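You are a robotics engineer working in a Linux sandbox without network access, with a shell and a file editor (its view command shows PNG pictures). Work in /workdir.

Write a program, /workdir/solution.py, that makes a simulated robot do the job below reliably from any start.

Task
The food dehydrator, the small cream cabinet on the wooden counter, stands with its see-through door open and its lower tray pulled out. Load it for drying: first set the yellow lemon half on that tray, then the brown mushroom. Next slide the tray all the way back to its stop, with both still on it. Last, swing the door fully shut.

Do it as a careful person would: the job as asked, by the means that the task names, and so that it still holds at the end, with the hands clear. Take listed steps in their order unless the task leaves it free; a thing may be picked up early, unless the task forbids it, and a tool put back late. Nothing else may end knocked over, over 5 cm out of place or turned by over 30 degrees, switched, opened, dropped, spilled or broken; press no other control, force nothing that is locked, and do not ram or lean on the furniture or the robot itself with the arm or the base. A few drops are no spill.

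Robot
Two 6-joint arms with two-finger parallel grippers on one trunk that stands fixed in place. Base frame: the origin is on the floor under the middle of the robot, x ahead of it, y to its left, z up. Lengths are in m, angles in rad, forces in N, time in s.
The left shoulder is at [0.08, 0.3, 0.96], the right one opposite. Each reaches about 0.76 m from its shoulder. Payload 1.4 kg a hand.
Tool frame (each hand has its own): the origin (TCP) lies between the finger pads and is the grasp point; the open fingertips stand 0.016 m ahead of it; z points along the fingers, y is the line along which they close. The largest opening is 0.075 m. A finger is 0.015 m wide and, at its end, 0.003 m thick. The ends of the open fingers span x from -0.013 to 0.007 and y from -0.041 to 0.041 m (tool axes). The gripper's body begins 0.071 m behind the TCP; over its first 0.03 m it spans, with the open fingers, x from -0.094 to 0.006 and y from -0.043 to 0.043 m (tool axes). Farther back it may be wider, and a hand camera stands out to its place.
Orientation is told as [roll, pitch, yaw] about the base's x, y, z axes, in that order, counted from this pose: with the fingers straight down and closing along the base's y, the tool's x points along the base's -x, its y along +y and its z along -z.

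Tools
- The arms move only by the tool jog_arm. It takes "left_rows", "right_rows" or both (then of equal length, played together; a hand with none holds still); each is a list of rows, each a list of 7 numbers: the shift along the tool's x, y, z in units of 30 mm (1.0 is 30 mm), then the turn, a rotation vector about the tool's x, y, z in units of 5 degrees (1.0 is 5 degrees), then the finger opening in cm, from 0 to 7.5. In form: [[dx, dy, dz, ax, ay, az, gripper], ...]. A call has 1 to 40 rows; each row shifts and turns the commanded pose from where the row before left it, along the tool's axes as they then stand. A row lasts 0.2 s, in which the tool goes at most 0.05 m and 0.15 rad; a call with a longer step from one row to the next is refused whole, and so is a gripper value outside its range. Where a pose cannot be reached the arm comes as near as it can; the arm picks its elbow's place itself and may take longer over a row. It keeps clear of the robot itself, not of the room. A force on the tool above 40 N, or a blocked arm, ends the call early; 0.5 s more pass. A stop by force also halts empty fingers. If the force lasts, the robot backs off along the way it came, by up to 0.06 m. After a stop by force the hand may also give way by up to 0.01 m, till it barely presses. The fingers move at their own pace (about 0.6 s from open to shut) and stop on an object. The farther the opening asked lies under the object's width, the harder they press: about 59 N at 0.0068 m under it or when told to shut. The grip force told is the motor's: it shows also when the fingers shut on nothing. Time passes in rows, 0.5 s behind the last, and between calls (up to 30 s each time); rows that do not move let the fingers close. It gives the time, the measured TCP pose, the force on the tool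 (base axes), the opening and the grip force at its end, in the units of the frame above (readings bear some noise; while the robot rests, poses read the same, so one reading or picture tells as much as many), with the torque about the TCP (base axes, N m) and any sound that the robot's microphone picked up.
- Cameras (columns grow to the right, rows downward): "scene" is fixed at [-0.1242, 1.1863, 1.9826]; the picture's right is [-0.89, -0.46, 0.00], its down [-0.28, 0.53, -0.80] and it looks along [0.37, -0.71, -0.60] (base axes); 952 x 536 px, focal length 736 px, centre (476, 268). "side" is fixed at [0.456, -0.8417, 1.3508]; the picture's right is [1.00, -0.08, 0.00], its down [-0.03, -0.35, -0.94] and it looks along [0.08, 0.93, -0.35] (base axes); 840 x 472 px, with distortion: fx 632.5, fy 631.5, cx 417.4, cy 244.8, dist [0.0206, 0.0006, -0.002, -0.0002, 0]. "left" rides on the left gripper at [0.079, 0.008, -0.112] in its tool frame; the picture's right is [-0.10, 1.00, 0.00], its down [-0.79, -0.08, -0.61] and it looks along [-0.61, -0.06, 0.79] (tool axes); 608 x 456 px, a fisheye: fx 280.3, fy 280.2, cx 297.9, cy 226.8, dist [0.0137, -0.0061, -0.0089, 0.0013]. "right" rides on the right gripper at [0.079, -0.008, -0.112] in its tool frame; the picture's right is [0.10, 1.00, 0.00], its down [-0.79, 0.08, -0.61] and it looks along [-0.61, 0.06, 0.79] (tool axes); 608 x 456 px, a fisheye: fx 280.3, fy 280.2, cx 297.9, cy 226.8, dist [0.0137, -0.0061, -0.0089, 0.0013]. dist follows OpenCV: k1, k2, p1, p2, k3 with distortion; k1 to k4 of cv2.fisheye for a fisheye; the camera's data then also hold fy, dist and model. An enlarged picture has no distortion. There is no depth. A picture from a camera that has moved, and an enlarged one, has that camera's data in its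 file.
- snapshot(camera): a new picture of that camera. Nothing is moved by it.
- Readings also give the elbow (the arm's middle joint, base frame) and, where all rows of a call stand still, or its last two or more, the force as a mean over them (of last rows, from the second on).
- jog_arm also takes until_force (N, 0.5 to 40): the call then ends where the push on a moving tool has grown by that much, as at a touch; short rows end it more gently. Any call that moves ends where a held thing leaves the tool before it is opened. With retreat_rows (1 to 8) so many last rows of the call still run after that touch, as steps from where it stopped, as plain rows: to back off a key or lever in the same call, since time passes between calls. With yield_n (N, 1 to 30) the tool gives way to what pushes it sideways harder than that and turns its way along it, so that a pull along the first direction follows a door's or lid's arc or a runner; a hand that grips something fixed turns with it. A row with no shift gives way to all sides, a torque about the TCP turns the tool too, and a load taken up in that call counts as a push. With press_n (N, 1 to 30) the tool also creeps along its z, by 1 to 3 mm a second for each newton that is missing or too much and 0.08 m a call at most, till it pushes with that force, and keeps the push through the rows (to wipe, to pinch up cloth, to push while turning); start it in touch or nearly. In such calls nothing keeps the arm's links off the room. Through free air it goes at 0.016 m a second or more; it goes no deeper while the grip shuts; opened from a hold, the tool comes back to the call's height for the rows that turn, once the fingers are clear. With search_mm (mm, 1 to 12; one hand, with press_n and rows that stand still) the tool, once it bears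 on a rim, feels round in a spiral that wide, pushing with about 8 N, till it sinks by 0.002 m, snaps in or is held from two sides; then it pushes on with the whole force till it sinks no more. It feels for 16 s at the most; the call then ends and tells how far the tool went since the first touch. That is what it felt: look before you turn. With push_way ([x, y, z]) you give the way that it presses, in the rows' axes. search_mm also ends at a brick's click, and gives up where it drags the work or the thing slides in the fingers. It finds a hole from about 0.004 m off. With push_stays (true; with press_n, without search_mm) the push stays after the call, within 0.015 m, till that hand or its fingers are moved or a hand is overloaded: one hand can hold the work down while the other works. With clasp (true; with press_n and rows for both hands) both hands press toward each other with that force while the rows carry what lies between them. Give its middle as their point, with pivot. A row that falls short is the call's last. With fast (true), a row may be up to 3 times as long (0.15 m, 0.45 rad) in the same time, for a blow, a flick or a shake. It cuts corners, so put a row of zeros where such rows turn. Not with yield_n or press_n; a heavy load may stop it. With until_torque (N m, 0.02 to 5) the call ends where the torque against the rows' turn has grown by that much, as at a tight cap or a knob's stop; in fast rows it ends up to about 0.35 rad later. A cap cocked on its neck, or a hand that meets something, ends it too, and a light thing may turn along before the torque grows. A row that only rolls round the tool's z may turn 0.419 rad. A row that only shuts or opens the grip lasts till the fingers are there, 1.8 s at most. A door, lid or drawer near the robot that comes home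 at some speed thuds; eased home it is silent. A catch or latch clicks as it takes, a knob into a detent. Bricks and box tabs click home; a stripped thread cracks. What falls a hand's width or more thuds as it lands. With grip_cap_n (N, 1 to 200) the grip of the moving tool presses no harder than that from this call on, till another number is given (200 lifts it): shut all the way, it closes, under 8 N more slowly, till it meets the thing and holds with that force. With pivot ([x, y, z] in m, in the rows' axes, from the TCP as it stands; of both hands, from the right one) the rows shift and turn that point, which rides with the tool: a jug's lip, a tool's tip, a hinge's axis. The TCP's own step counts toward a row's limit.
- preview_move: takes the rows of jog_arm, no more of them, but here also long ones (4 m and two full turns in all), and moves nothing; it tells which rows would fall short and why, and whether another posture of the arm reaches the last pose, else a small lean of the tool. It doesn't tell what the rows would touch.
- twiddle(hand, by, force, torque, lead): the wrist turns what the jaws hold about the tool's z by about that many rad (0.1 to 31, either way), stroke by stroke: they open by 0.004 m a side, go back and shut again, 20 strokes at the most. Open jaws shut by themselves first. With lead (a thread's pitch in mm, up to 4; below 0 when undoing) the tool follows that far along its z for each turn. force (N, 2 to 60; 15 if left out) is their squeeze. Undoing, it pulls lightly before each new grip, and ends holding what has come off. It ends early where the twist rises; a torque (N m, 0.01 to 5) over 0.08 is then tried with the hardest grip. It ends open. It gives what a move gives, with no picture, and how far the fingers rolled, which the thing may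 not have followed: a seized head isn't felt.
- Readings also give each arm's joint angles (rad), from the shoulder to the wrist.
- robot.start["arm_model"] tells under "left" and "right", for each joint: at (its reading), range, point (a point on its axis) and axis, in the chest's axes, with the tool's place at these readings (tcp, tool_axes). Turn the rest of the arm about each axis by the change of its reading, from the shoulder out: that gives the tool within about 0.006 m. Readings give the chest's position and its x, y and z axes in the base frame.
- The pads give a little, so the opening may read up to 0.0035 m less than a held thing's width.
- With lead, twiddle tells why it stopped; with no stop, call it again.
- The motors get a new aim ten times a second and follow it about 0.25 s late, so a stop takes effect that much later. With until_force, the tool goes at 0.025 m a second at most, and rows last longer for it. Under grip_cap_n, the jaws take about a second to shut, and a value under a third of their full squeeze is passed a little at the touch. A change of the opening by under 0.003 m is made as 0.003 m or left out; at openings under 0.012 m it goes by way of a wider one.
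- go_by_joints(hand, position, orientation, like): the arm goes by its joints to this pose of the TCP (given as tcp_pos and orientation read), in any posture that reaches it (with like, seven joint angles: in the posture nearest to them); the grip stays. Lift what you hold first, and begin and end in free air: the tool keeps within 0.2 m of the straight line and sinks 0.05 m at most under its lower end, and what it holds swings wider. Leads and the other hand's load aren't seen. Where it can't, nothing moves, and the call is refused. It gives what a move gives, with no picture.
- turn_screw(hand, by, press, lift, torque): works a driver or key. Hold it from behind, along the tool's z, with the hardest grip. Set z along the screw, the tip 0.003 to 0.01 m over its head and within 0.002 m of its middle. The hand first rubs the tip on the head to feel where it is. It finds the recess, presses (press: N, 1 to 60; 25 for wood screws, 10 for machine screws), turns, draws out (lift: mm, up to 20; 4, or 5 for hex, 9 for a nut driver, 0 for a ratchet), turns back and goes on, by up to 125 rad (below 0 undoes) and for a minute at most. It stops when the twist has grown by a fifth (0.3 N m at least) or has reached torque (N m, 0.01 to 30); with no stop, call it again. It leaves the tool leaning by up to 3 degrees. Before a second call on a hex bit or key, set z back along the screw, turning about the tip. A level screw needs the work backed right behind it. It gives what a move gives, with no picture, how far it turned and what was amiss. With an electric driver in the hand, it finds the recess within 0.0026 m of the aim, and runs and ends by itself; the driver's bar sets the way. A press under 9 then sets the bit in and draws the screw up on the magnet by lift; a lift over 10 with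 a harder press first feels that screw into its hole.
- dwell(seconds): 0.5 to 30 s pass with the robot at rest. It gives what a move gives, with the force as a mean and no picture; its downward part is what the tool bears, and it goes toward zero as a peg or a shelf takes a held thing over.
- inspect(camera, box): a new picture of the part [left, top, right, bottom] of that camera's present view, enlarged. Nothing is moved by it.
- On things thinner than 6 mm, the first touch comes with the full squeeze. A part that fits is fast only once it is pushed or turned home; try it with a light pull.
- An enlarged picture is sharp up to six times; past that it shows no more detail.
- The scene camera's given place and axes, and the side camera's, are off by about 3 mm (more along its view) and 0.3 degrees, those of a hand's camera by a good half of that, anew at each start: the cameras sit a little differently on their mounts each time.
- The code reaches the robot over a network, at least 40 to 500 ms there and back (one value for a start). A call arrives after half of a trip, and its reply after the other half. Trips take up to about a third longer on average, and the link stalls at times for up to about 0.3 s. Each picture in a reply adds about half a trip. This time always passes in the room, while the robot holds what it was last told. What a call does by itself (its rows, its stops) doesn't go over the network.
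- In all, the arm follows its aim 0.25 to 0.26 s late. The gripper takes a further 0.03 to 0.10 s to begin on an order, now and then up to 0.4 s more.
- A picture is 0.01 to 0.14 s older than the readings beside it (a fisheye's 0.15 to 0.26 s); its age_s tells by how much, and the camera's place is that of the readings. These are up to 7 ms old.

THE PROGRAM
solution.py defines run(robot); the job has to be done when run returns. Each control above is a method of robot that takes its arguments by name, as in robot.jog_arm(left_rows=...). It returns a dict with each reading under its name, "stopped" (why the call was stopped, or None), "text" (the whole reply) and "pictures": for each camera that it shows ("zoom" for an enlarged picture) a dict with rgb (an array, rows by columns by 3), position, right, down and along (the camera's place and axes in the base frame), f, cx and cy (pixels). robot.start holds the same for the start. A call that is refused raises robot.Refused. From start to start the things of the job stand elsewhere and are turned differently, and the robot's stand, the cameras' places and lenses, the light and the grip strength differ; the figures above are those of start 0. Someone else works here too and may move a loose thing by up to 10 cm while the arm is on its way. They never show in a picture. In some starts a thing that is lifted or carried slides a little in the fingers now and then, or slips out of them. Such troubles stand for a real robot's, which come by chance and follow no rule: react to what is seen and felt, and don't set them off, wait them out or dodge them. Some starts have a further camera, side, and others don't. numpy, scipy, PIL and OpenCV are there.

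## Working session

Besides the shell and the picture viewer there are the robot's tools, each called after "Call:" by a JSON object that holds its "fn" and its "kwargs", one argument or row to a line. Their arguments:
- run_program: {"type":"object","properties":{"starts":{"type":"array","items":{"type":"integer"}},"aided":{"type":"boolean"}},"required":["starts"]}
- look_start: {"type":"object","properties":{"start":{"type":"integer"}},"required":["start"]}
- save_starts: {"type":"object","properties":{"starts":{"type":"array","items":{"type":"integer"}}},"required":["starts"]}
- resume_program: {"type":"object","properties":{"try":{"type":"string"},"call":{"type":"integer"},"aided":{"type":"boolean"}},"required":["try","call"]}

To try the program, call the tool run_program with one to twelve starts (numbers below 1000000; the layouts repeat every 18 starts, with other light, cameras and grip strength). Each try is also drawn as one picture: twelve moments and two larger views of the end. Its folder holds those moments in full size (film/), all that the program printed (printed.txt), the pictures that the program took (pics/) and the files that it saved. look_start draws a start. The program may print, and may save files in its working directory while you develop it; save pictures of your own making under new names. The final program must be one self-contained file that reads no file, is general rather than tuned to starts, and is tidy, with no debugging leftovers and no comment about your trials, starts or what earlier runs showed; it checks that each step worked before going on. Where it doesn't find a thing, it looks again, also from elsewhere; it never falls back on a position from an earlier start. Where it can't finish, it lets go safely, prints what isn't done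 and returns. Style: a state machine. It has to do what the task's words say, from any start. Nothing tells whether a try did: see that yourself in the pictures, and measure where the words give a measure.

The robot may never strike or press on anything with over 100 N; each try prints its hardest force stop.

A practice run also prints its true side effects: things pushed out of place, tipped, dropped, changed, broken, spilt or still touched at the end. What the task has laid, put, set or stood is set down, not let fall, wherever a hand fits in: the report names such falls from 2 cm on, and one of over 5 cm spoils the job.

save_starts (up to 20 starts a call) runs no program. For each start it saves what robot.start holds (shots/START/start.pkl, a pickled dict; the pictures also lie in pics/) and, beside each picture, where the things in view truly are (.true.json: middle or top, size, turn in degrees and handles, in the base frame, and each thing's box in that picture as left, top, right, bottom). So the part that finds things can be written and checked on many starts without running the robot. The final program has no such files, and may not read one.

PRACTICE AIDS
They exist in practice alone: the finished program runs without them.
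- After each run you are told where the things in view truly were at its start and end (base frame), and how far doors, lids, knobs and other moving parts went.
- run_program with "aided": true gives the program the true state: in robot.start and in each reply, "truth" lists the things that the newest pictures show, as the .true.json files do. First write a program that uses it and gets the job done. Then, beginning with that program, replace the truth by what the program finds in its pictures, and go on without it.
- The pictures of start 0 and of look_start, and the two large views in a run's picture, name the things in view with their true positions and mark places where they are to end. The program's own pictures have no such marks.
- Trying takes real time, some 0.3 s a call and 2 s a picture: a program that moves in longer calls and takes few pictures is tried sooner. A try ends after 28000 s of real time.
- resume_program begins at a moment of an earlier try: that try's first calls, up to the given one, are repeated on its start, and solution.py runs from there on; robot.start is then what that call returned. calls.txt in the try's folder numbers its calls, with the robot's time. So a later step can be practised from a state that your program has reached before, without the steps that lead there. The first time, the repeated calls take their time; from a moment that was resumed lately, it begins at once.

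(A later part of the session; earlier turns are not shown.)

View /tmp/m.png

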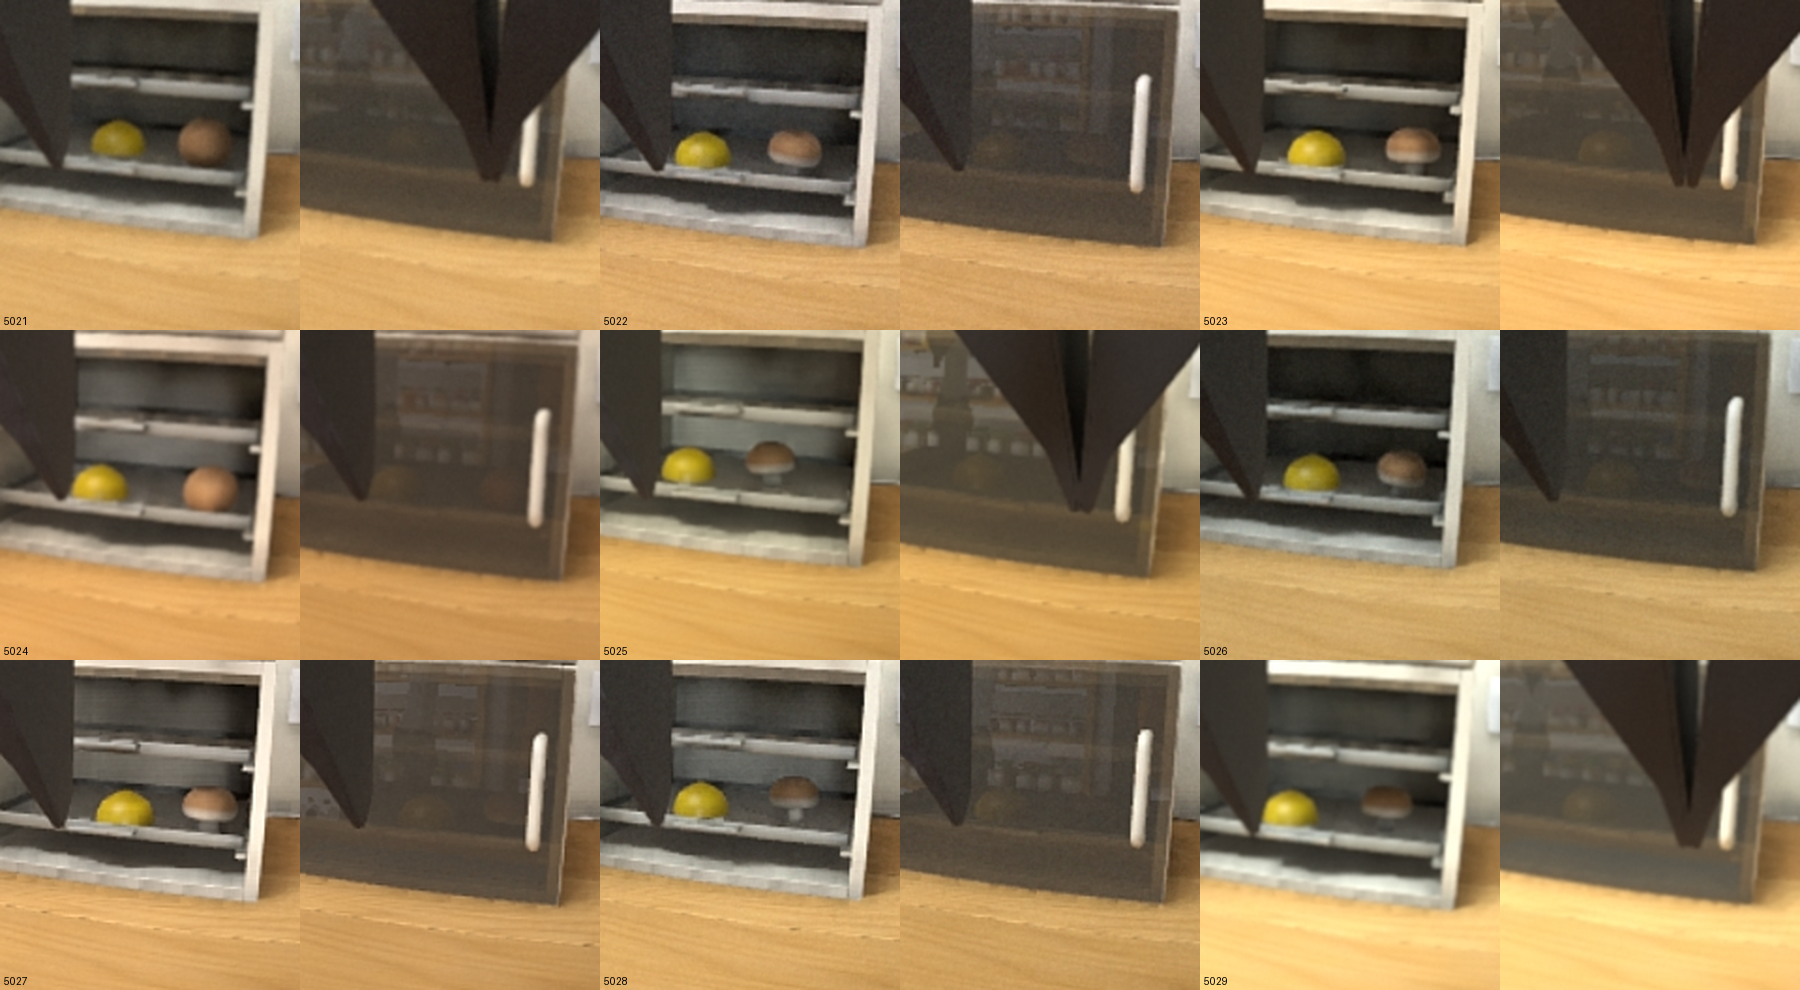

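```bash
cd /workdir/runs/051_start5026; ls; cat printed.txt; cat calls.txt | cut -c1-160 | head -150; ls pics | head -80
```

```text
calls.txt
film
film.png
pics
printed.txt
solution.py
1 0.1 s snapshot
2 0.4 s snapshot
3 2.6 s inspect
4 2.8 s inspect
5 9.2 s jog_arm
6 9.3 s snapshot
7 10.2 s inspect
8 10.4 s inspect
9 19.1 s jog_arm
10 23.6 s jog_arm
11 23.8 s snapshot
12 25.6 s jog_arm
13 27.7 s jog_arm
14 29.1 s jog_arm
15 30.5 s jog_arm
16 30.7 s snapshot
17 32.6 s jog_arm
18 33.7 s jog_arm
19 35.4 s jog_arm
20 37.7 s jog_arm
21 37.8 s snapshot
22 49.2 s jog_arm
23 50.2 s jog_arm
24 50.3 s snapshot
25 52.3 s jog_arm
26 53.5 s jog_arm
27 54.8 s jog_arm
28 56.0 s jog_arm
29 57.2 s jog_arm
30 59.2 s jog_arm
31 66.3 s jog_arm
32 66.4 s snapshot
33 67.2 s inspect
34 67.4 s inspect
35 77.0 s jog_arm
36 82.0 s jog_arm
37 82.1 s snapshot
38 83.9 s jog_arm
39 85.9 s jog_arm
40 87.4 s jog_arm
41 88.8 s jog_arm
42 88.9 s snapshot
43 90.9 s jog_arm
44 92.0 s jog_arm
45 93.6 s jog_arm
46 94.6 s jog_arm
47 95.8 s jog_arm
48 97.1 s jog_arm
49 98.1 s jog_arm
50 99.3 s jog_arm
51 100.5 s jog_arm
52 102.7 s jog_arm
53 102.8 s snapshot
54 112.6 s jog_arm
55 112.7 s snapshot
56 114.6 s jog_arm
57 115.9 s jog_arm
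58 117.1 s jog_arm
59 118.3 s jog_arm
60 120.4 s jog_arm
61 125.7 s jog_arm
62 125.8 s snapshot
63 126.7 s inspect
64 127.0 s inspect
65 132.8 s jog_arm
66 139.4 s jog_arm
67 140.4 s jog_arm
68 140.5 s snapshot
69 143.2 s jog_arm
70 144.6 s jog_arm
71 153.3 s jog_arm
72 158.9 s jog_arm
73 160.6 s jog_arm
74 165.4 s jog_arm
75 171.0 s jog_arm
76 173.2 s jog_arm
77 174.9 s jog_arm
78 176.5 s jog_arm
79 178.1 s jog_arm
80 179.8 s jog_arm
81 181.8 s jog_arm
82 183.2 s jog_arm
83 190.7 s jog_arm
84 190.8 s snapshot
85 191.0 s snapshot
86 191.2 s inspect
87 191.4 s inspect
88 191.9 s snapshot
89 192.6 s inspect
90 192.8 s inspect
91 203.5 s jog_arm
92 211.0 s jog_arm
93 211.2 s snapshot
94 220.4 s jog_arm
95 221.2 s jog_arm
96 222.9 s jog_arm
97 225.1 s jog_arm
98 227.1 s jog_arm
99 229.2 s jog_arm
100 231.2 s jog_arm
101 233.2 s jog_arm
102 235.2 s jog_arm
103 237.3 s jog_arm
104 239.3 s jog_arm
105 241.4 s jog_arm
106 243.4 s jog_arm
107 245.4 s jog_arm
108 247.4 s jog_arm
109 249.3 s jog_arm
110 255.0 s jog_arm
111 255.1 s snapshot
112 255.9 s snapshot
113 256.6 s inspect
114 256.8 s inspect
000_left.json
000_left.png
000_right.json
000_right.png
000_scene.json
000_scene.png
000_side.json
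000_side.png
001_scene.json
001_scene.png
002_side.json
002_side.png
003_zoom.json
003_zoom.png
004_zoom.json
004_zoom.png
007_right.json
007_right.png
008_zoom.json
008_zoom.png
009_zoom.json
009_zoom.png
013_right.json
013_right.png
019_right.json
019_right.png
026_right.json
026_right.png
030_right.json
030_right.png
040_right.json
040_right.png
041_zoom.json
041_zoom.png
042_zoom.json
042_zoom.png
046_right.json
046_right.png
053_right.json
053_right.png
066_right.json
066_right.png
069_right.json
069_right.png
077_right.json
077_right.png
078_zoom.json
078_zoom.png
079_zoom.json
079_zoom.png
085_right.json
085_right.png
105_scene.json
105_scene.png
106_side.json
106_side.png
107_zoom.json
107_zoom.png
108_zoom.json
108_zoom.png
109_right.json
109_right.png
110_zoom.json
110_zoom.png
111_zoom.json
111_zoom.png
115_left.json
115_left.png
136_left.json
136_left.png
137_right.json
137_right.png
138_zoom.json
138_zoom.png
139_zoom.json
139_zoom.png
```

```bash
cd /workdir/dev; cat src/10_arm.py; cat x_dev.py; cat mk.sh
```

```text
# ------------------------------------------------------------------ the arm's reach and bulk

SHOULDER_OFFSET, UPPER_ARM, FOREARM, WRIST_LINK = 0.02, 0.264, 0.2522, 0.0741
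ELBOW_STRAIGHT = 0.2402             # the elbow's reading with the arm stretched
WRIST_IN_TOOL = np.array([-0.0443, 0.0, -0.166])
CAMERA_IN_TOOL = np.array([0.079, 0.0, -0.112])
WIDE_OPEN = 0.075

# Balls (x, y, z, radius) in the tool frame; a finger's y counts from its inner face.
FINGER_BALLS = np.array([
    [0.002, 0.002, 0.013, 0.003], [-0.008, 0.002, 0.013, 0.003],
    [0.003, 0.003, 0.000, 0.004], [-0.011, 0.003, 0.000, 0.004],
    [0.003, 0.006, -0.017, 0.006], [-0.017, 0.005, -0.017, 0.006],
    [0.003, 0.010, -0.036, 0.010], [-0.027, 0.008, -0.036, 0.009],
    [0.002, 0.018, -0.058, 0.013], [-0.025, 0.016, -0.058, 0.013],
    [-0.050, 0.008, -0.060, 0.010], [-0.075, 0.005, -0.063, 0.009]])
BODY_BALLS = np.array(
    [[x, y, -0.083, 0.014] for x in (-0.082, -0.056, -0.03, -0.005) for y in (-0.032, 0.0, 0.032)]
    + [[-0.044, 0.0, z, 0.031] for z in (-0.115, -0.14, -0.165, -0.19)])
CAMERA_BALLS = np.array([[x, 0.0, -0.123, 0.007] for x in (0.0, 0.02, 0.04, 0.06)]
                        + [[0.085, y, -0.120, 0.0125] for y in (-0.007, 0.007)])


def finger_balls(opening):
    one = FINGER_BALLS + [0, opening / 2, 0, 0]
    return np.vstack([one, one * [1, -1, 1, 1]])


def tip_corners(opening):
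    return np.array([[x, y * (opening / 2 + 0.003), 0.016] for x in (-0.013, 0.007) for y in (-1, 1)])


class Posture(NamedTuple):
    spare: np.ndarray               # reach in hand (m); below 0 where the pose can't be taken
    shoulder: np.ndarray
    elbow: np.ndarray
    knuckle: np.ndarray
    wrist: np.ndarray
    sideways: np.ndarray            # axis of the shoulder, elbow and knuckle
    across: np.ndarray              # axis of the wrist's swing


class Kinematics:
    """Closed-form reach of one arm, for many tool poses at once."""

    def __init__(self, start, hand):
        model = start["arm_model"][hand]
        chest = np.array(start["chest position"])
        points = np.array(model["point"])
        self.base = chest + [points[0, 0], points[0, 1], points[1, 2]]
        self.limits = np.array(model["range"])[[1, 3, 4, 5, 6]]

    def solve(self, tcp, axes):
        wrist = tcp + axes @ WRIST_IN_TOOL
        outward = unit((wrist - self.base) * [1, 1, 0])
        sideways = np.cross(UP, outward)
        x, y, z = axes[..., 0], axes[..., 1], axes[..., 2]
        swing = np.sum(z * sideways, -1)
        link = unit(z - swing[..., None] * sideways)
        across = np.cross(sideways, link)
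        knuckle = wrist - WRIST_LINK * link
        shoulder = self.base + SHOULDER_OFFSET * outward
        length = np.linalg.norm(knuckle - shoulder, axis=-1)

        def inner(a, b, c):
            return np.arccos(np.clip((a * a + b * b - c * c) / (2 * a * b), -1, 1))

        def from_upright(v):
            return np.arctan2(np.sum(v * outward, -1), v[..., 2])

        lean = from_upright(knuckle - shoulder) - inner(UPPER_ARM, length, FOREARM)
        bend = np.pi - inner(UPPER_ARM, FOREARM, length) + ELBOW_STRAIGHT
        pitch = (from_upright(link) - lean - bend + np.pi) % (2 * np.pi) - np.pi
        roll = np.arctan2(np.sum(y * across, -1), np.sum(x * across, -1))
        joints = np.stack([lean, bend, pitch, np.pi / 2 + np.arcsin(np.clip(swing, -1, 1)), roll], -1)
        room = np.minimum(joints - self.limits[:, 0], self.limits[:, 1] - joints).min(-1)
        spare = np.minimum(UPPER_ARM + FOREARM - length, 0.15 * room)
        elbow = shoulder + UPPER_ARM * (np.sin(lean)[..., None] * outward + np.cos(lean)[..., None] * UP)
        return Posture(spare, shoulder, elbow, knuckle, wrist, sideways, across)

    def balls(self, tcp, axes, opening):
        """Centres and radii of the balls that stand for the fingers, the hand and the arm, in that order."""
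        hand = np.vstack([finger_balls(opening), BODY_BALLS, CAMERA_BALLS])
        at = self.solve(tcp, axes)
        links = [at.wrist - 0.072 * at.across, at.knuckle, at.elbow]
        links += [at.elbow + k * (at.knuckle - at.elbow) for k in (0.2, 0.4, 0.6, 0.8)]
        links += [at.shoulder + k * (at.elbow - at.shoulder) for k in (0.2, 0.5, 0.8)]
        placed = tcp[..., None, :] + hand[:, :3] @ np.swapaxes(axes, -1, -2)
        return (np.concatenate([placed, np.stack(links, -2)], -2),
                np.concatenate([hand[:, 3], [0.042, 0.045, 0.06] + [0.05] * 7]))

    def effect(self, tcp, axes):
        """How small errors of the six joints and of the arm's stand turn (rows 0-2) and shift the tool."""
        at = self.solve(tcp, axes)
        joints = [(UP, self.base), (at.sideways, at.shoulder), (at.sideways, at.elbow),
                  (at.sideways, at.knuckle), (at.across, at.wrist), (axes[:, 2], at.wrist)]
        columns = [np.concatenate([axis, np.cross(axis, tcp - point)]) for axis, point in joints]
        return np.hstack([np.array(columns).T, np.eye(6)[:, 3:]])


# ---- dev harness
import pickle, time as _time, traceback
_LOG=[]; _OUT=open('dev.txt','w'); _TRUTH={}; _RD={}
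def _say(*a): print(*a,file=_OUT,flush=True)
np.set_printoptions(precision=1,suppress=True,linewidth=220)
_MODEL={'arm_model': {'left': {'at': [0.00384, 0.13736, 0.0, 2.06455, 0.93445, 1.56434, -0.00559], 'range': [[-2.58309, 3.01942], [-1.53589, 2.05949], [0.0, 0.0], [0.03491, 3.05433], [-1.53589, 1.53589], [0.03491, 3.10669], [-2.05949, 2.05949]], 'point': [[0.06, 0.3, -0.0409], [0.08, 0.2999, 0.0], [0.08, 0.2999, 0.0], [0.1161, 0.2998, 0.2615], [0.3493, 0.2988, 0.1654], [0.3892, 0.2987, 0.0916], [0.3499, 0.2986, 0.0561]], 'axis': [[0.0, 0.0, -1.0], [0.0039, 1.0, 0.0], [0.0, 0.0, 0.0], [0.0039, 1.0, 0.0], [0.0039, 1.0, 0.0], [1.0, -0.0039, 0.0053], [-0.0053, 0.0064, 1.0]], 'slides': [False, False, False, False, False, False, False], 'tcp': [0.3066, 0.2982, -0.0751], 'tool_axes': [[-0.9999, 0.0095, -0.0054], [0.0095, 0.9999, -0.0064], [0.0053, -0.0064, -1.0]]}, 'right': {'at': [-0.00436, 0.46792, 0.0, 1.62874, 1.04737, 1.56835, -0.00559], 'range': [[-2.58309, 3.01942], [-1.53589, 2.05949], [0.0, 0.0], [0.03491, 3.05433], [-1.53589, 1.53589], [0.03491, 3.10669], [-2.05949, 2.05949]], 'point': [[0.06, -0.3, -0.0409], [0.08, -0.3001, 0.0], [0.08, -0.3001, 0.0], [0.1991, -0.3006, 0.2356], [0.4411, -0.3017, 0.1645], [0.4804, -0.3019, 0.0904], [0.4408, -0.3016, 0.0552]], 'axis': [[0.0, 0.0, 1.0], [0.0044, 1.0, 0.0], [0.0, 0.0, 0.0], [0.0044, 1.0, 0.0], [0.0044, 1.0, 0.0], [-1.0, 0.0044, 0.0025], [-0.0025, 0.0024, -1.0]], 'slides': [False, False, False, False, False, False, False], 'tcp': [0.3965, -0.3013, -0.0757], 'tool_axes': [[-1.0, -0.0011, 0.0025], [-0.0011, 1.0, 0.0024], [-0.0025, 0.0024, -1.0]]}}, 'chest position': [-0.0, 0.0, 0.96]}
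def _pack(r):
    r=dict(r)
    if r.get('pictures'): r['pictures']={k:{**p,'rgb':None} for k,p in r['pictures'].items()}
    return r
class _Rec:
    def __init__(s,r):
        s.r=r; s.start=r.start; s.Refused=r.Refused
        if 'arm_model' not in s.start:
            s.start={**r.dwell(seconds=0.5),**_MODEL,'pictures':{'scene':None,'side':None}}
            try: r.snapshot(camera='side')
            except r.Refused: del s.start['pictures']['side']
            _LOG.append(('start',{},{**s.start,'pictures':{}})); s.note(s.start); return
        _LOG.append(('start',{},_pack(r.start))); s.note(r.start)
    def note(s,r):
        for t in r.get('truth') or []: _TRUTH[t['name']]=t
        _RD.update(r)
    def __getattr__(s,n):
        def f(**k):
            r=getattr(s.r,n)(**k); _LOG.append((n,k,_pack(r))); s.note(r)
            if n=='jog_arm':
                odd={a:b for a,b in r.items() if not any(w in a for w in('tcp_pos','orientation','wrist_','grip','joint','elbow','chest','time','text','pictures','truth','mean force')) and b}
                if odd: _say('    !',len(_LOG)-1,odd)
            return r
        return f
def _mm(p): return (np.asarray(p)*1000).round(1)
def _wrap(owner,name,show):
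    f=owner[name] if isinstance(owner,dict) else getattr(owner,name)
    def g(*a,**k):
        r=f(*a,**k); _say('   ',name,f'#{len(_LOG)-1}',show(r,*a,**k)); return r
    if isinstance(owner,dict): owner[name]=g
    else: setattr(owner,name,g)
def _tr(kind):
    t=_TRUTH.get(kind.name); h=_TRUTH.get('dehydrator door')
    if not t or not h: return ''
    return f"true {_mm(np.array(t['centre'])-(np.array(h['pivot'])-HINGE))} tilt {t.get('tilt')}"
def _fd(f): return None if f is None else f"{_loc(f.middle-(f.kind.middle-f.kind.height/2)*f.axis)} tilt {np.degrees(np.arccos(np.clip(f.axis[2],-1,1))):.0f}"
def _ang(R): return np.degrees([np.arctan2(R[1,2],R[0,2]),np.arccos(-R[2,2])]).round(1)
_J=[None]
def _loc(p): return _mm(_J[0].cabinet.local(p)) if _J[0].cabinet else _mm(p)
G=globals()
_CASES=[]
def _pv(v): return {'pic':{**v.picture,'rgb':cv2.imencode('.png',v.picture['rgb'])[1]},'blocked':cv2.imencode('.png',v.blocked)[1]}
def _keep(name):
    f=G[name]
    def g(v,c,*a,**kw):
        more=dict(kind=a[0].kind.name,middle=a[0].middle,axis=a[0].axis) if name=='spot_food' else {}
        _CASES.append(dict(fn=name,n=len(_LOG)-1,views=[_pv(x) for x in (v if isinstance(v,list) else [v])],cab=vars(c),truth=dict(_TRUTH),held=_J[0].load is not None,pose=_J[0].right.pose(),width=_J[0].right.width,**more))
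        return f(v,c,*a,**kw)
    G[name]=g
_sight0=Arm.sight
def _sight(a,view,cab,*x,**k):
    before=a.pose(); cov=a.covariance; r=_sight0(a,view,cab,*x,**k)
    _CASES.append(dict(fn='sight',n=len(_LOG)-1,views=[_pv(view)],cab=vars(cab),hand=a.hand,base=a.kinematics.base,reading=a.reading(),before=before,cov=cov,pose=a.pose(),ok=r,held=_J[0].load is not None,truth=dict(_TRUTH),drag=a.drag.copy(),width=a.width))
    return r
Arm.sight=_sight
_keep('spot_food'); _keep('find_tray'); _keep('find_door')
_wrap(G,'find_food',lambda r,v,c,k,*a:f'{k.name} {_fd(r[0])} score {r[1]:.2f} {_tr(k)}')
_wrap(G,'spot_food',lambda r,v,c,f:f'{f.kind.name} {_fd(r)} {"" if r is None else _mm(r.middle-f.middle)} {_tr(f.kind)}')
_wrap(G,'find_cans',lambda r,v,c,*a:[_mm(c.local(p.foot))[:2].round().tolist() for p in r])
_wrap(G,'sight_cabinet',lambda r,v,tcp,c,e,*a:f'share {r[2]:.2f} shift {_mm((e@r[0][:-1])[3:])} turn {np.degrees((e@r[0][:-1])[:3])}')
_wrap(G,'find_door',lambda r,*a,**k:f'{np.degrees(r.door_angle):.1f} true {_TRUTH.get("dehydrator door",{}).get("now")}')
_wrap(G,'find_tray',lambda r,*a,**k:f'{1000*r.tray_out:.0f} true {_TRUTH.get("lower dehydrator tray",{}).get("now")}')
_wrap(Arm,'follow',lambda r,a,P,st,*x,**k:f'{a.hand[0]} at {_loc(a.pose()[0])} {_ang(a.pose()[1])} miss {_mm(a.pose()[0]-P[-1][0])} F {a.force} w {a.width*1000:.1f} f {a.readings[a.hand+"_gripper_force"]}')
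_wrap(Arm,'press',lambda r,a,*x:f'reached {r*1000:.1f}')
_wrap(Arm,'open_to',lambda r,a,o:f'{o*1000:.1f} w {a.width*1000:.1f} f {a.readings[a.hand+"_gripper_force"]}')
_wrap(Arm,'shut',lambda r,a,o,**k:f'{a.hand[0]} {o} w {a.width*1000:.1f} f {a.readings[a.hand+"_gripper_force"]}')
def run(robot):
    rec=_Rec(robot); job=Job(rec); _J[0]=job
    import inspect as _i
    src=[n for n in vars(Job) if callable(getattr(Job,n))]
    for n in src[src.index('locate'):]:
        if len(_i.signature(getattr(Job,n)).parameters)>1: continue
        def mk(n,f):
            def g():
                _say(n,f't={_RD.get("time")}','mt',_TRUTH.get('mushroom',{}).get('tilt'), *([f'grasp {_ang(job.grasp.axes)} app {_mm(job.grasp.approach)} merit {job.grasp.merit*1000:.0f}'] if n=='close_in' else []),*([f'spot {_loc(job.placing.spot)} {_ang(job.placing.axes)} merit {job.placing.merit*1000:.0f} held {_mm(job.load.middle)}'] if n=='set_down' else []))
                try: return f()
                except Blocked as e: _say('   BLOCKED',e); raise
            return g
        setattr(job,n,mk(n,getattr(job,n)))
    try: job.run()
    except Exception: _say(traceback.format_exc()); print('CRASH')
    finally:
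        _say('end',_RD.get('time'))
        pickle.dump(_CASES,open('cases.pkl','wb'))
        if type(robot).__name__!='Replay': pickle.dump(_LOG,open('log.pkl','wb'))
#!/bin/bash
# mk.sh extra1.py ... : library + extras -> solution.py
cd /workdir/dev; cat src/[0-8]*.py "$@" > ../solution.py; python3 -m py_compile ../solution.py && echo built; rm -rf ../__pycache__
```

```bash
cd /workdir/dev; cat src/80_job.py; cat src/00_head.py
```

```text
# ------------------------------------------------------------------ the job

FOOD = (LEMON, MUSHROOM)            # in the order in which they go on the tray
# Where the hands wait and look from: a place in the cabinet's frame, then heading and tilt in degrees.
LOOKOUTS = [((-0.30, -0.26, 0.17), 10, 42), ((-0.28, -0.12, 0.14), 5, 44), ((-0.30, -0.40, 0.17), 15, 40)]
INTO_CABINET = 1                    # the lookout that shows the whole tray when it is in
LEFT_LOOKOUT = ((-0.34, 0.22, 0.17), -20, 45)
LOADING_TRAVEL = 0.08               # the tray has to be out this far to be loaded
KNUCKLE_FORCE = 15.0                # squeeze of the empty fingers while they push
MOST_VISITS = 20                    # to any one state


class Job:
    """The state machine. Each state is a method that returns the next state, or None at the end."""

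    def __init__(self, robot):
        self.robot = robot
        readings = dict(robot.start)
        self.arms = self.left, self.right = [Arm(robot, hand, readings) for hand in ("left", "right")]
        self.watching = [name for name in robot.start["pictures"] if name in FIXED_CAMERAS]
        self.cameras = {}           # fixed cameras: name -> (whole view, its small turn and shift)
        self.cabinet = self.cans = None
        self.food = {}              # kind -> where it lies, as long as it could be in an arm's way
        self.on_tray = dict.fromkeys(FOOD, False)
        self.lookout = self.vain_looks = self.tray_presses = self.door_presses = 0
        self.tried = {kind: [] for kind in FOOD}        # the hand's axes at each go for this food
        self.kind = self.grasp = self.load = self.placing = None
        self.tray_in = self.door_shut = False

    def run(self):
        state, visits = self.locate, Counter()
        while state:
            visits[state] += 1
            if visits[state] > MOST_VISITS:
                state = self.give_up
            try:
                state = state()
            except (Blocked, self.robot.Refused) as trouble:
                print(trouble)
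                state = self.recover

    # ---- looking and moving

    def fixed_view(self, picture):
        view = View(picture)
        for arm in self.arms:
            view.block(*arm.balls(), 0.012)
        return view

    def close_ups(self, low, high):
        """Enlarged pictures of a box in the cabinet's frame, from the fixed cameras that see it."""
        corners = self.cabinet.point(np.stack(combinations(*zip(low, high)), 1))
        views = []
        for name, (whole, error) in self.cameras.items():
            uv = np.clip(whole.project(corners), 0, [whole.width, whole.height])
            if np.ptp(uv, axis=0).min() > 40:
                box = [int(edge) for edge in (*uv.min(0), *uv.max(0))]
                picture = self.robot.inspect(camera=name, box=box)["pictures"]["zoom"]
                views.append(self.fixed_view(moved(picture, turn(error[:3]), picture["position"] + error[3:])))
        return views

    def look(self, arm):
        """Take a hand picture and sight the cabinet in it; returns the view and whether that worked."""
        picture = arm.snapshot()
        view = arm.view(picture)
        if arm is self.right and self.load:
            view.block([self.load.at(arm.pose()).middle], [self.load.kind.radius], 0.004)
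        sighted = arm.sight(view, self.cabinet)
        return arm.view(picture), sighted

    def solids(self, arm, without=()):
        """All that the arm has to keep clear of, but for the counter, the lower tray and the door."""
        cabinet = self.cabinet
        fixed = cabinet.shell() + cabinet.tray(upper=True) + [cabinet.dial()] + cabinet.off_limits()
        cans = [cabinet.counter(piled=CAN_HEIGHT)] if self.cans is None else self.cans
        food = [food.bulk() for kind, food in self.food.items() if kind not in without]
        return fixed + cans + food + [other.bulk() for other in self.arms if other is not arm]

    def move(self, arm, goal, within=0.005):
        load = self.load if arm is self.right else None
        arm.go(plan_path(arm, goal, self.cabinet, self.solids(arm), load), CAREFUL if load else FREE, within)

    def withdraw(self, arm):
        """Bring the hand to where it is out of the way and has a view of the cabinet."""
        spot, yaw, tilt = LEFT_LOOKOUT if arm is self.left else LOOKOUTS[self.lookout % len(LOOKOUTS)]
        goal = self.cabinet.point(spot), tool_axes(self.cabinet.yaw + np.radians(yaw), np.radians(tilt))
        if arm.miss(goal) > 0.03:
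            self.move(arm, goal, 0.02)

    def find(self, views, kind):
        """Note where this food is; returns whether it was seen."""
        food, score = find_food(views, self.cabinet, kind, self.cans, self.on_tray[kind])
        if score < 0.4:
            return False
        self.food[kind], self.on_tray[kind] = food, self.cabinet.at_tray_height(food.foot)
        return True

    def plan_placing(self, load):
        solids = self.solids(self.right, without=[load.kind]) + [self.cabinet.counter()] + self.cabinet.door()
        waiting = [kind for kind in FOOD if kind is not load.kind and not self.on_tray[kind]]
        return plan_placing(self.right, load, self.cabinet, solids, *waiting)

    def spot(self, view, food):
        """Where a hand picture shows the food, or None. If the other food hides it, it is taken to be where it was."""
        for other in self.food.values():
            nearer = np.linalg.norm(other.middle - view.eye) < np.linalg.norm(food.middle - view.eye)
            if nearer and other.kind is not food.kind:
                view.block([other.middle], [other.kind.radius], 0.004)
                if view.shows(view.project(food.kind.outline(food.middle, food.axis, view.eye, 24)[0])).mean() < 0.5:
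                    return food
        return spot_food(view, self.cabinet, food)

    def check_load(self, view):
        """See where the food sits in the fingers now, as it may have slid."""
        arm = self.right
        if not arm.holds:
            raise Blocked(f"the {self.kind.name} has slipped out")
        tcp, axes = arm.pose()
        food = self.spot(view, self.load.at((tcp, axes)))
        if food:
            self.load = replace(self.load, middle=(food.middle - tcp) @ axes)

    # ---- states

    def locate(self):
        """Find the cabinet and its open door."""
        views = {name: self.fixed_view(self.robot.snapshot(camera=name)["pictures"][name]) if name in FIXED_CAMERAS
                 else self.right.view(self.right.snapshot()) for name in self.watching}
        guess = self.cabinet or search_cabinet(list(views.values()), self.robot.start["chest position"])
        cabinet, errors, share = refine_cabinet(list(views.values()), guess)
        if share < 0.55:
            return self.survey if self.cabinet else self.look_around
        self.cabinet = cabinet
        self.cameras = {name: (views[name], error) for name, error in zip(views, errors) if name in FIXED_CAMERAS}
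        views = self.close_ups((-0.3, 0.0, 0.0), (0.0, 0.27, DOOR_TOP))
        self.cabinet = find_door(views, cabinet, DOOR_WIDEST - np.radians(np.arange(40)), bias=0.15)
        return self.survey

    def look_around(self):
        """Raise the right hand close to the chest, so that its camera can help to find the cabinet."""
        arm = self.right
        self.lookout += 1
        spot = arm.kinematics.base + [0.27, 0.06 * (self.lookout % 3), 0.16]
        above = np.array([*arm.pose()[0][:2], spot[2]]), arm.pose()[1]
        arm.go([above, (spot, tool_axes(0.25, np.radians(42)))], FREE, 0.02)
        self.watching = sorted({*self.watching, "right"})
        return self.locate

    def survey(self):
        """Look over the counter and the tray, and choose the next step by what is seen."""
        self.withdraw(self.right)
        view, sighted = self.look(self.right)
        if not sighted:
            return self.look_again
        views = [view] + self.close_ups((-COUNTER_AHEAD, -0.62, 0.0), (0.05, 0.13, 0.05))
        self.cabinet = find_tray(views, self.cabinet)
        self.cans = find_cans(views, self.cabinet)
        seen = [kind for kind in FOOD if self.find(views, kind)]
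        self.kind = next((kind for kind in FOOD if not self.on_tray[kind]), None)
        if len(seen) == len(FOOD):
            self.vain_looks = 0
        elif self.vain_looks < len(LOOKOUTS) or self.kind not in [*seen, None]:
            return self.look_again
        if self.kind:
            return self.approach if self.cabinet.tray_out > LOADING_TRAVEL else self.give_up
        self.tray_in = self.tray_presses > 0 and self.cabinet.tray_out < 0.003 * self.tray_presses
        return self.swing_door if self.tray_in else self.push_tray

    def look_again(self):
        """Go to the next lookout and begin the search anew."""
        self.lookout += 1
        self.vain_looks += 1
        self.withdraw(self.right)
        return self.locate

    def approach(self):
        """Choose a grasp that also allows setting the food down, and bring the open hand before it.

        With each further go at the same food, a tighter spot will do.
        """
        arm, food, cabinet = self.right, self.food[self.kind], self.cabinet
        solids = self.solids(arm, without=[self.kind]) + cabinet.tray() + cabinet.door()
        grasps = plan_grasps(arm, food, cabinet.counter(), solids, self.tried[self.kind])
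        self.grasp = max(sorted(grasps, key=lambda grasp: grasp.worth)[-5:],
                         key=lambda grasp: grasp.worth + min(grasp.merit, self.plan_placing(grasp.load).merit))
        self.tried[self.kind].append(self.grasp.axes)
        if self.grasp.merit < -0.003 * min(len(self.tried[self.kind]), 4):
            print(f"no way to take the {self.kind.name}")
            return self.look_again
        arm.open_to(WIDE_OPEN if self.grasp.merit > 0.013 else self.kind.release)
        self.move(arm, shifted(self.grasp.pose(food), self.grasp.approach))
        return self.close_in

    def close_in(self):
        """Bring the fingers round the food, guided by the hand's camera."""
        arm, approach, planned = self.right, self.grasp.approach, self.food[self.kind]
        food = self.spot(self.look(arm)[0], planned)
        if food is None or np.linalg.norm(food.middle - planned.middle) > 0.02:
            return self.survey
        length = np.linalg.norm(approach)
        for start, within in ((length, 0.005), (0.02, 0.006), (0.02, 0.009)):
            pose = self.grasp.pose(food)
            arm.go([shifted(pose, start * unit(approach))], CAREFUL, 0.01)
            arm.slide(pose, -unit(approach), [-0.45 * start, -0.2 * start, 0.0], CREEP)
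            food = self.spot(arm.view(arm.snapshot()), food)
            if food is None:
                break
            self.food[self.kind] = food
            if np.linalg.norm(self.grasp.pose(food)[0] - arm.pose()[0]) < within:
                return self.take
        arm.follow([shifted(pose, approach)], CAREFUL)
        return self.survey

    def take(self):
        """Grip the food lightly and lift it a little."""
        arm, pose, approach = self.right, self.right.pose(), self.grasp.approach
        if not arm.grip(self.kind):
            arm.open_to(self.kind.release)
            arm.follow([shifted(pose, approach)], CAREFUL)
            return self.survey
        self.load = Load.of(self.food.pop(self.kind), pose)
        arm.follow(plan_lift(arm, self.load, approach, self.solids(arm) + self.cabinet.tray()), CREEP)
        return self.carry

    def carry(self):
        """Bring the food, low over the counter, to just above a free spot on the tray."""
        arm = self.right
        self.check_load(self.look(arm)[0])
        self.placing = self.plan_placing(self.load)
        self.move(arm, shifted(resting_pose(self.load, self.placing.spot, self.placing.axes), HOVER * UP))
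        return self.set_down

    def set_down(self):
        """Lower the food to the tray without pressing it on, which would tip it; let go and lift the hand off."""
        arm = self.right
        self.check_load(self.look(arm)[0])
        pose = resting_pose(self.load, self.placing.spot, self.placing.axes)
        arm.slide(pose, -UP, [-0.016, -0.008], CREEP)
        for _ in range(2):
            arm.aim = arm.reading()
            arm.follow([shifted(pose, 0.001 * UP)], GLIDE)
            if arm.pose()[0][2] < pose[0][2] + 0.004:
                break
        self.food[self.kind], self.load = self.load.at(arm.pose()), None
        self.on_tray[self.kind] = True
        arm.open_to(self.kind.release)
        arm.follow([shifted(pose, HOVER * UP)], CREEP)
        return self.survey

    def push_tray(self):
        """Push the tray by its front rim until it goes no farther. Any jolt may tip the food, so it is met gently."""
        arm, cabinet = self.right, self.cabinet
        inward, travel = cabinet.axes[:, 0], max(cabinet.tray_out, 0.0)
        home = plan_push(arm, cabinet, self.solids(arm, without=FOOD) + [cabinet.counter()] + cabinet.door())
        arm.open_to(PUSH_OPENING)
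        self.move(arm, shifted(home, -(travel + RUN_UP) * inward))
        self.look(arm)
        arm.slide(home, inward, [-travel - 0.022, -travel - 0.011], CREEP)
        arm.follow([shifted(home, min(0.008 - travel, -0.008) * inward)], EASE)
        for depth in [*np.arange(0.02 - travel, -0.03, 0.06), -0.008]:
            arm.follow([shifted(home, depth * inward)], GLIDE)
            if abs(arm.pose()[0][2] - home[0][2]) > 0.008:
                print("the fingertips have slipped off the tray's rim")
                break
        else:
            depth = arm.press(home, inward, 0.002 + 0.001 * self.tray_presses)
            self.tray_presses += abs(depth) < 0.012
        self.cabinet, self.food = replace(cabinet, tray_out=max(-depth, 0.0)), {}
        arm.go([shifted(home, (depth - 0.06) * inward)], CAREFUL, 0.01)
        arm.open_to(WIDE_OPEN)
        self.lookout = INTO_CABINET
        self.withdraw(arm)
        return self.locate

    def swing_door(self):
        """Push the door toward shut with the arm that gets it farthest."""
        cabinet = self.cabinet
        swings = [plan_swing(arm, cabinet, self.solids(arm) + [cabinet.counter()]) for arm in self.arms]
        arm, poses, end_angle, _ = max(swings, key=lambda swing: swing.merit)
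        inward = heading(cabinet.yaw - end_angle)
        if len(poses) < 3:
            raise Blocked("no way to push the door")
        arm.shut(KNUCKLE_FORCE)
        self.move(arm, poses[0], 0.01)
        self.look(arm)
        if end_angle > 0:
            arm.follow(poses, CAREFUL)
        else:
            arm.follow(poses[:-1], CAREFUL)
            arm.follow([shifted(poses[-1], -0.008 * inward)], GLIDE)
            arm.press(poses[-1], inward, 0.003)
            self.door_presses += 1
        arm.follow([shifted(poses[-1], -0.04 * inward)], CAREFUL)
        self.cabinet = replace(cabinet, door_angle=end_angle)
        self.withdraw(arm)
        return self.check_door

    def check_door(self):
        """See how far the door stands open. If its catch wasn't heard, it is pressed once more."""
        views = [self.look(arm)[0] for arm in self.arms] + self.close_ups((-0.2, -0.15, 0.0), (0.0, 0.15, DOOR_TOP))
        self.cabinet = find_door(views, self.cabinet, np.arange(0, DOOR_WIDEST, np.radians(0.5)))
        for arm in self.arms:
            self.withdraw(arm)
        latched = self.left.clicks or self.right.clicks or self.door_presses > 1
        self.door_shut = bool(latched) and self.cabinet.door_angle < np.radians(1.2)
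        return None if self.door_shut else self.swing_door

    def recover(self):
        """After a stop or a slip, go on from what is left."""
        arm = self.right
        if self.cabinet is None:
            return self.give_up
        if self.tray_in:
            return self.check_door
        if self.load:
            arm.follow([shifted(arm.pose(), 0.012 * UP)], CREEP)
            if arm.holds:
                return self.carry
            self.load = None
            arm.open_to(self.kind.release)
        return self.survey

    def give_up(self):
        """Set down what is held, take the hands away and tell what is left undone."""
        arm = self.right
        with suppress(Blocked):
            if self.load and arm.holds:
                foot = self.load.at(arm.pose()).foot
                over_tray = self.cabinet.tray()[0].hides(foot, foot - UP)
                drop = self.cabinet.local(foot)[2] - over_tray * TRAY_MESH
                arm.follow([shifted(arm.pose(), -drop * UP)], CREEP)
        with suppress(Blocked):
            if self.load:
                self.load = None
                arm.open_to(WIDE_OPEN)
                arm.follow([shifted(arm.pose(), HOVER * UP)], CREEP)
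        for arm in self.arms if self.cabinet else []:
            with suppress(Blocked):
                self.withdraw(arm)
        steps = {f"{kind.name} on the tray": self.on_tray[kind] for kind in FOOD}
        steps.update({"tray slid in": self.tray_in, "door shut": self.door_shut})
        print("Not done:", ", ".join(step for step, done in steps.items() if not done))


def run(robot):
    Job(robot).run()
"""Load the food dehydrator: lemon half, then mushroom, on the lower tray; tray in; door shut.

The fixed cameras find the cabinet, the food and what stands in the way. The motors' readings
miss the hand's true pose by millimetres and degrees, so every grasp, set-down and push is
aimed with the hand's own camera. The job itself is the state machine in class Job.

Cabinet frame: the origin is on the counter under the middle of the cabinet's front face,
X points into the cabinet, Y to the left as seen from the front, Z up. Lengths are in m.
"""
from collections import Counter
from contextlib import suppress
from dataclasses import dataclass, replace
from itertools import product
from typing import Callable, NamedTuple

import cv2
import numpy as np
from scipy.linalg import block_diag
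from scipy.spatial.transform import Rotation

# ------------------------------------------------------------------ sizes of things

COUNTER_HEIGHT = 0.90
COUNTER_AHEAD, COUNTER_BESIDE = 0.225, 0.225    # its top runs on this far before the cabinet and left of its middle
CABINET_DEPTH, CABINET_HALF_WIDTH, CABINET_HEIGHT = 0.26, 0.14, 0.26
CABINET_WALL, CAVITY_TOP = 0.01, 0.19
TRAY_DEPTH, TRAY_HALF_WIDTH = 0.212, 0.124
TRAY_BOTTOM, TRAY_MESH, TRAY_RIM = 0.040, 0.043, 0.050
TRAY_HOME = 0.024                   # X of a tray's front rim when it is at its stop
TRAY_TRAVEL = 0.17
TRAY_SPACING = 0.075                # the upper tray lies this much higher
TAB_DEPTH, TAB_HALF_WIDTH, TAB_BOTTOM = 0.02, 0.03, 0.045
HINGE = np.array([-0.007, 0.138, 0.0])
DOOR_WIDTH, DOOR_TOP, DOOR_HALF_THICKNESS = 0.276, 0.195, 0.003
DOOR_WIDEST = np.radians(110)
HANDLE_RADIUS, HANDLE_STANDOFF = 0.254, 0.036

UP = np.array([0.0, 0.0, 1.0])
RANDOM = np.random.default_rng(0)


# ------------------------------------------------------------------ geometry

FINGERS_DOWN = np.diag([-1.0, 1.0, -1.0])


def unit(v):
    return v / (np.linalg.norm(v, axis=-1, keepdims=True) + 1e-12)


def turn(rotvec):
    return Rotation.from_rotvec(rotvec).as_matrix()


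def rotvec(matrix):
    return Rotation.from_matrix(matrix).as_rotvec()


def combinations(*values):
    return [grid.ravel() for grid in np.meshgrid(*values, indexing="ij")]


def places(middle, axes, *spans):
    """A grid of places about a point; each span is (from, to, step) along one of the axes."""
    grid = combinations(*(np.arange(low, high + 1e-6, step) for low, high, step in spans))
    return middle + np.stack(grid, 1) @ axes.T[:len(spans)]


def heading(yaw):
    yaw = np.asarray(yaw, float)
    return np.stack([np.cos(yaw), np.sin(yaw), np.zeros_like(yaw)], -1)


def tool_axes(yaw, tilt, roll=0.0):
    """Tool axes with the fingers raised by `tilt` from straight down toward the heading `yaw`."""
    yaw, tilt, roll = np.broadcast_arrays(yaw, tilt, roll)
    angles = np.stack([yaw, -tilt, -roll], -1).reshape(-1, 3)
    axes = Rotation.from_euler("ZYZ", angles).as_matrix() @ FINGERS_DOWN
    return axes.reshape(yaw.shape + (3, 3))


@dataclass(frozen=True)
class Box:
    """A box from `low` to `high` in a frame that stands at `origin`, turned by `yaw`."""
    origin: np.ndarray
    yaw: float
    low: tuple
    high: tuple

    def local(self, points):
        return (points - self.origin) @ turn(UP * self.yaw)

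    def distance(self, points):
        p = self.local(points)
        out = np.maximum(np.array(self.low) - p, p - np.array(self.high))
        return np.linalg.norm(np.maximum(out, 0), axis=-1) + np.minimum(out.max(-1), 0)

    def hides(self, eye, points):
        """Whether the box lies between the eye and each of the points."""
        start = self.local(eye)
        way = self.local(points) - start + 1e-12
        a = (np.array(self.low) + 5e-4 - start) / way
        b = (np.array(self.high) - 5e-4 - start) / way
        enter, leave = np.minimum(a, b).max(-1), np.maximum(a, b).min(-1)
        return (enter < leave) & (enter < 1) & (leave > 0)


@dataclass(frozen=True)
class Post:
    """An upright cylinder that stands at `foot`."""
    foot: np.ndarray
    radius: float
    height: float

    def distance(self, points):
        p = points - self.foot
        side = np.hypot(p[..., 0], p[..., 1]) - self.radius
        end = np.maximum(p[..., 2] - self.height, -p[..., 2])
        return np.hypot(np.maximum(side, 0), np.maximum(end, 0)) + np.minimum(np.maximum(side, end), 0)


@dataclass(frozen=True)
class Balls:
    centres: np.ndarray
    radii: np.ndarray

    def distance(self, points):
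        squares = np.sum(points ** 2, -1)[..., None] - 2 * points @ self.centres.T + np.sum(self.centres ** 2, -1)
        return (np.sqrt(np.maximum(squares, 0)) - self.radii).min(-1)


@dataclass(frozen=True)
class Cabinet:
    """Where the dehydrator stands, how far its lower tray is out and its door is open."""
    origin: np.ndarray
    yaw: float = 0.0
    tray_out: float = TRAY_TRAVEL
    door_angle: float = DOOR_WIDEST

    @property
    def axes(self):
        return turn(UP * self.yaw)

    @property
    def tray_front(self):
        return TRAY_HOME - self.tray_out

    def point(self, local):
        return self.origin + np.asarray(local) @ self.axes.T

    def local(self, points):
        return (points - self.origin) @ self.axes

    def at_tray_height(self, points):
        return self.local(points)[..., 2] > TRAY_MESH / 2

    def box(self, low, high):
        return Box(self.origin, self.yaw, low, high)

    def shell(self):
        d, w, t = CABINET_DEPTH, CABINET_HALF_WIDTH, CABINET_WALL
        return [self.box((0, -w, CAVITY_TOP), (d, w, CABINET_HEIGHT)),
                self.box((0, -w, 0), (d, t - w, CAVITY_TOP + t)),
                self.box((0, w - t, 0), (d, w, CAVITY_TOP + t)),
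                self.box((d - t, -w, 0), (d, w, CAVITY_TOP + t))]

    def tray(self, upper=False):
        """The tray's plate and its tab."""
        x, z = (TRAY_HOME, TRAY_SPACING) if upper else (self.tray_front, 0.0)
        return [self.box((x, -TRAY_HALF_WIDTH, z + TRAY_BOTTOM), (x + TRAY_DEPTH, TRAY_HALF_WIDTH, z + TRAY_RIM)),
                self.box((x - TAB_DEPTH, -TAB_HALF_WIDTH, z + TAB_BOTTOM), (x, TAB_HALF_WIDTH, z + TRAY_RIM))]

    def door(self):
        """The pane and its handle, in a frame whose -Y runs along the door and -X out of it."""
        hinge, yaw, t = self.point(HINGE), self.yaw - self.door_angle, DOOR_HALF_THICKNESS
        return [Box(hinge, yaw, (-t, -DOOR_WIDTH, 0.003), (t, 0, DOOR_TOP)),
                Box(hinge, yaw, (-HANDLE_STANDOFF, -HANDLE_RADIUS - 0.006, 0.055), (0, 0.006 - HANDLE_RADIUS, 0.145))]

    def dial(self):
        return self.box((-0.024, -0.11, 0.21), (0, -0.07, 0.25))

    def counter(self, piled=0.0):
        return self.box((-COUNTER_AHEAD, -2.0, -1.0), (0.5, COUNTER_BESIDE, piled))

    def off_limits(self):
        """The room past the counter's end, where other furniture stands."""
        return [self.box((-0.25, 0.35, -1.0), (0.5, 2.0, -0.03)), self.box((-0.17, 0.40, -0.03), (0.5, 2.0, 0.22))]
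```

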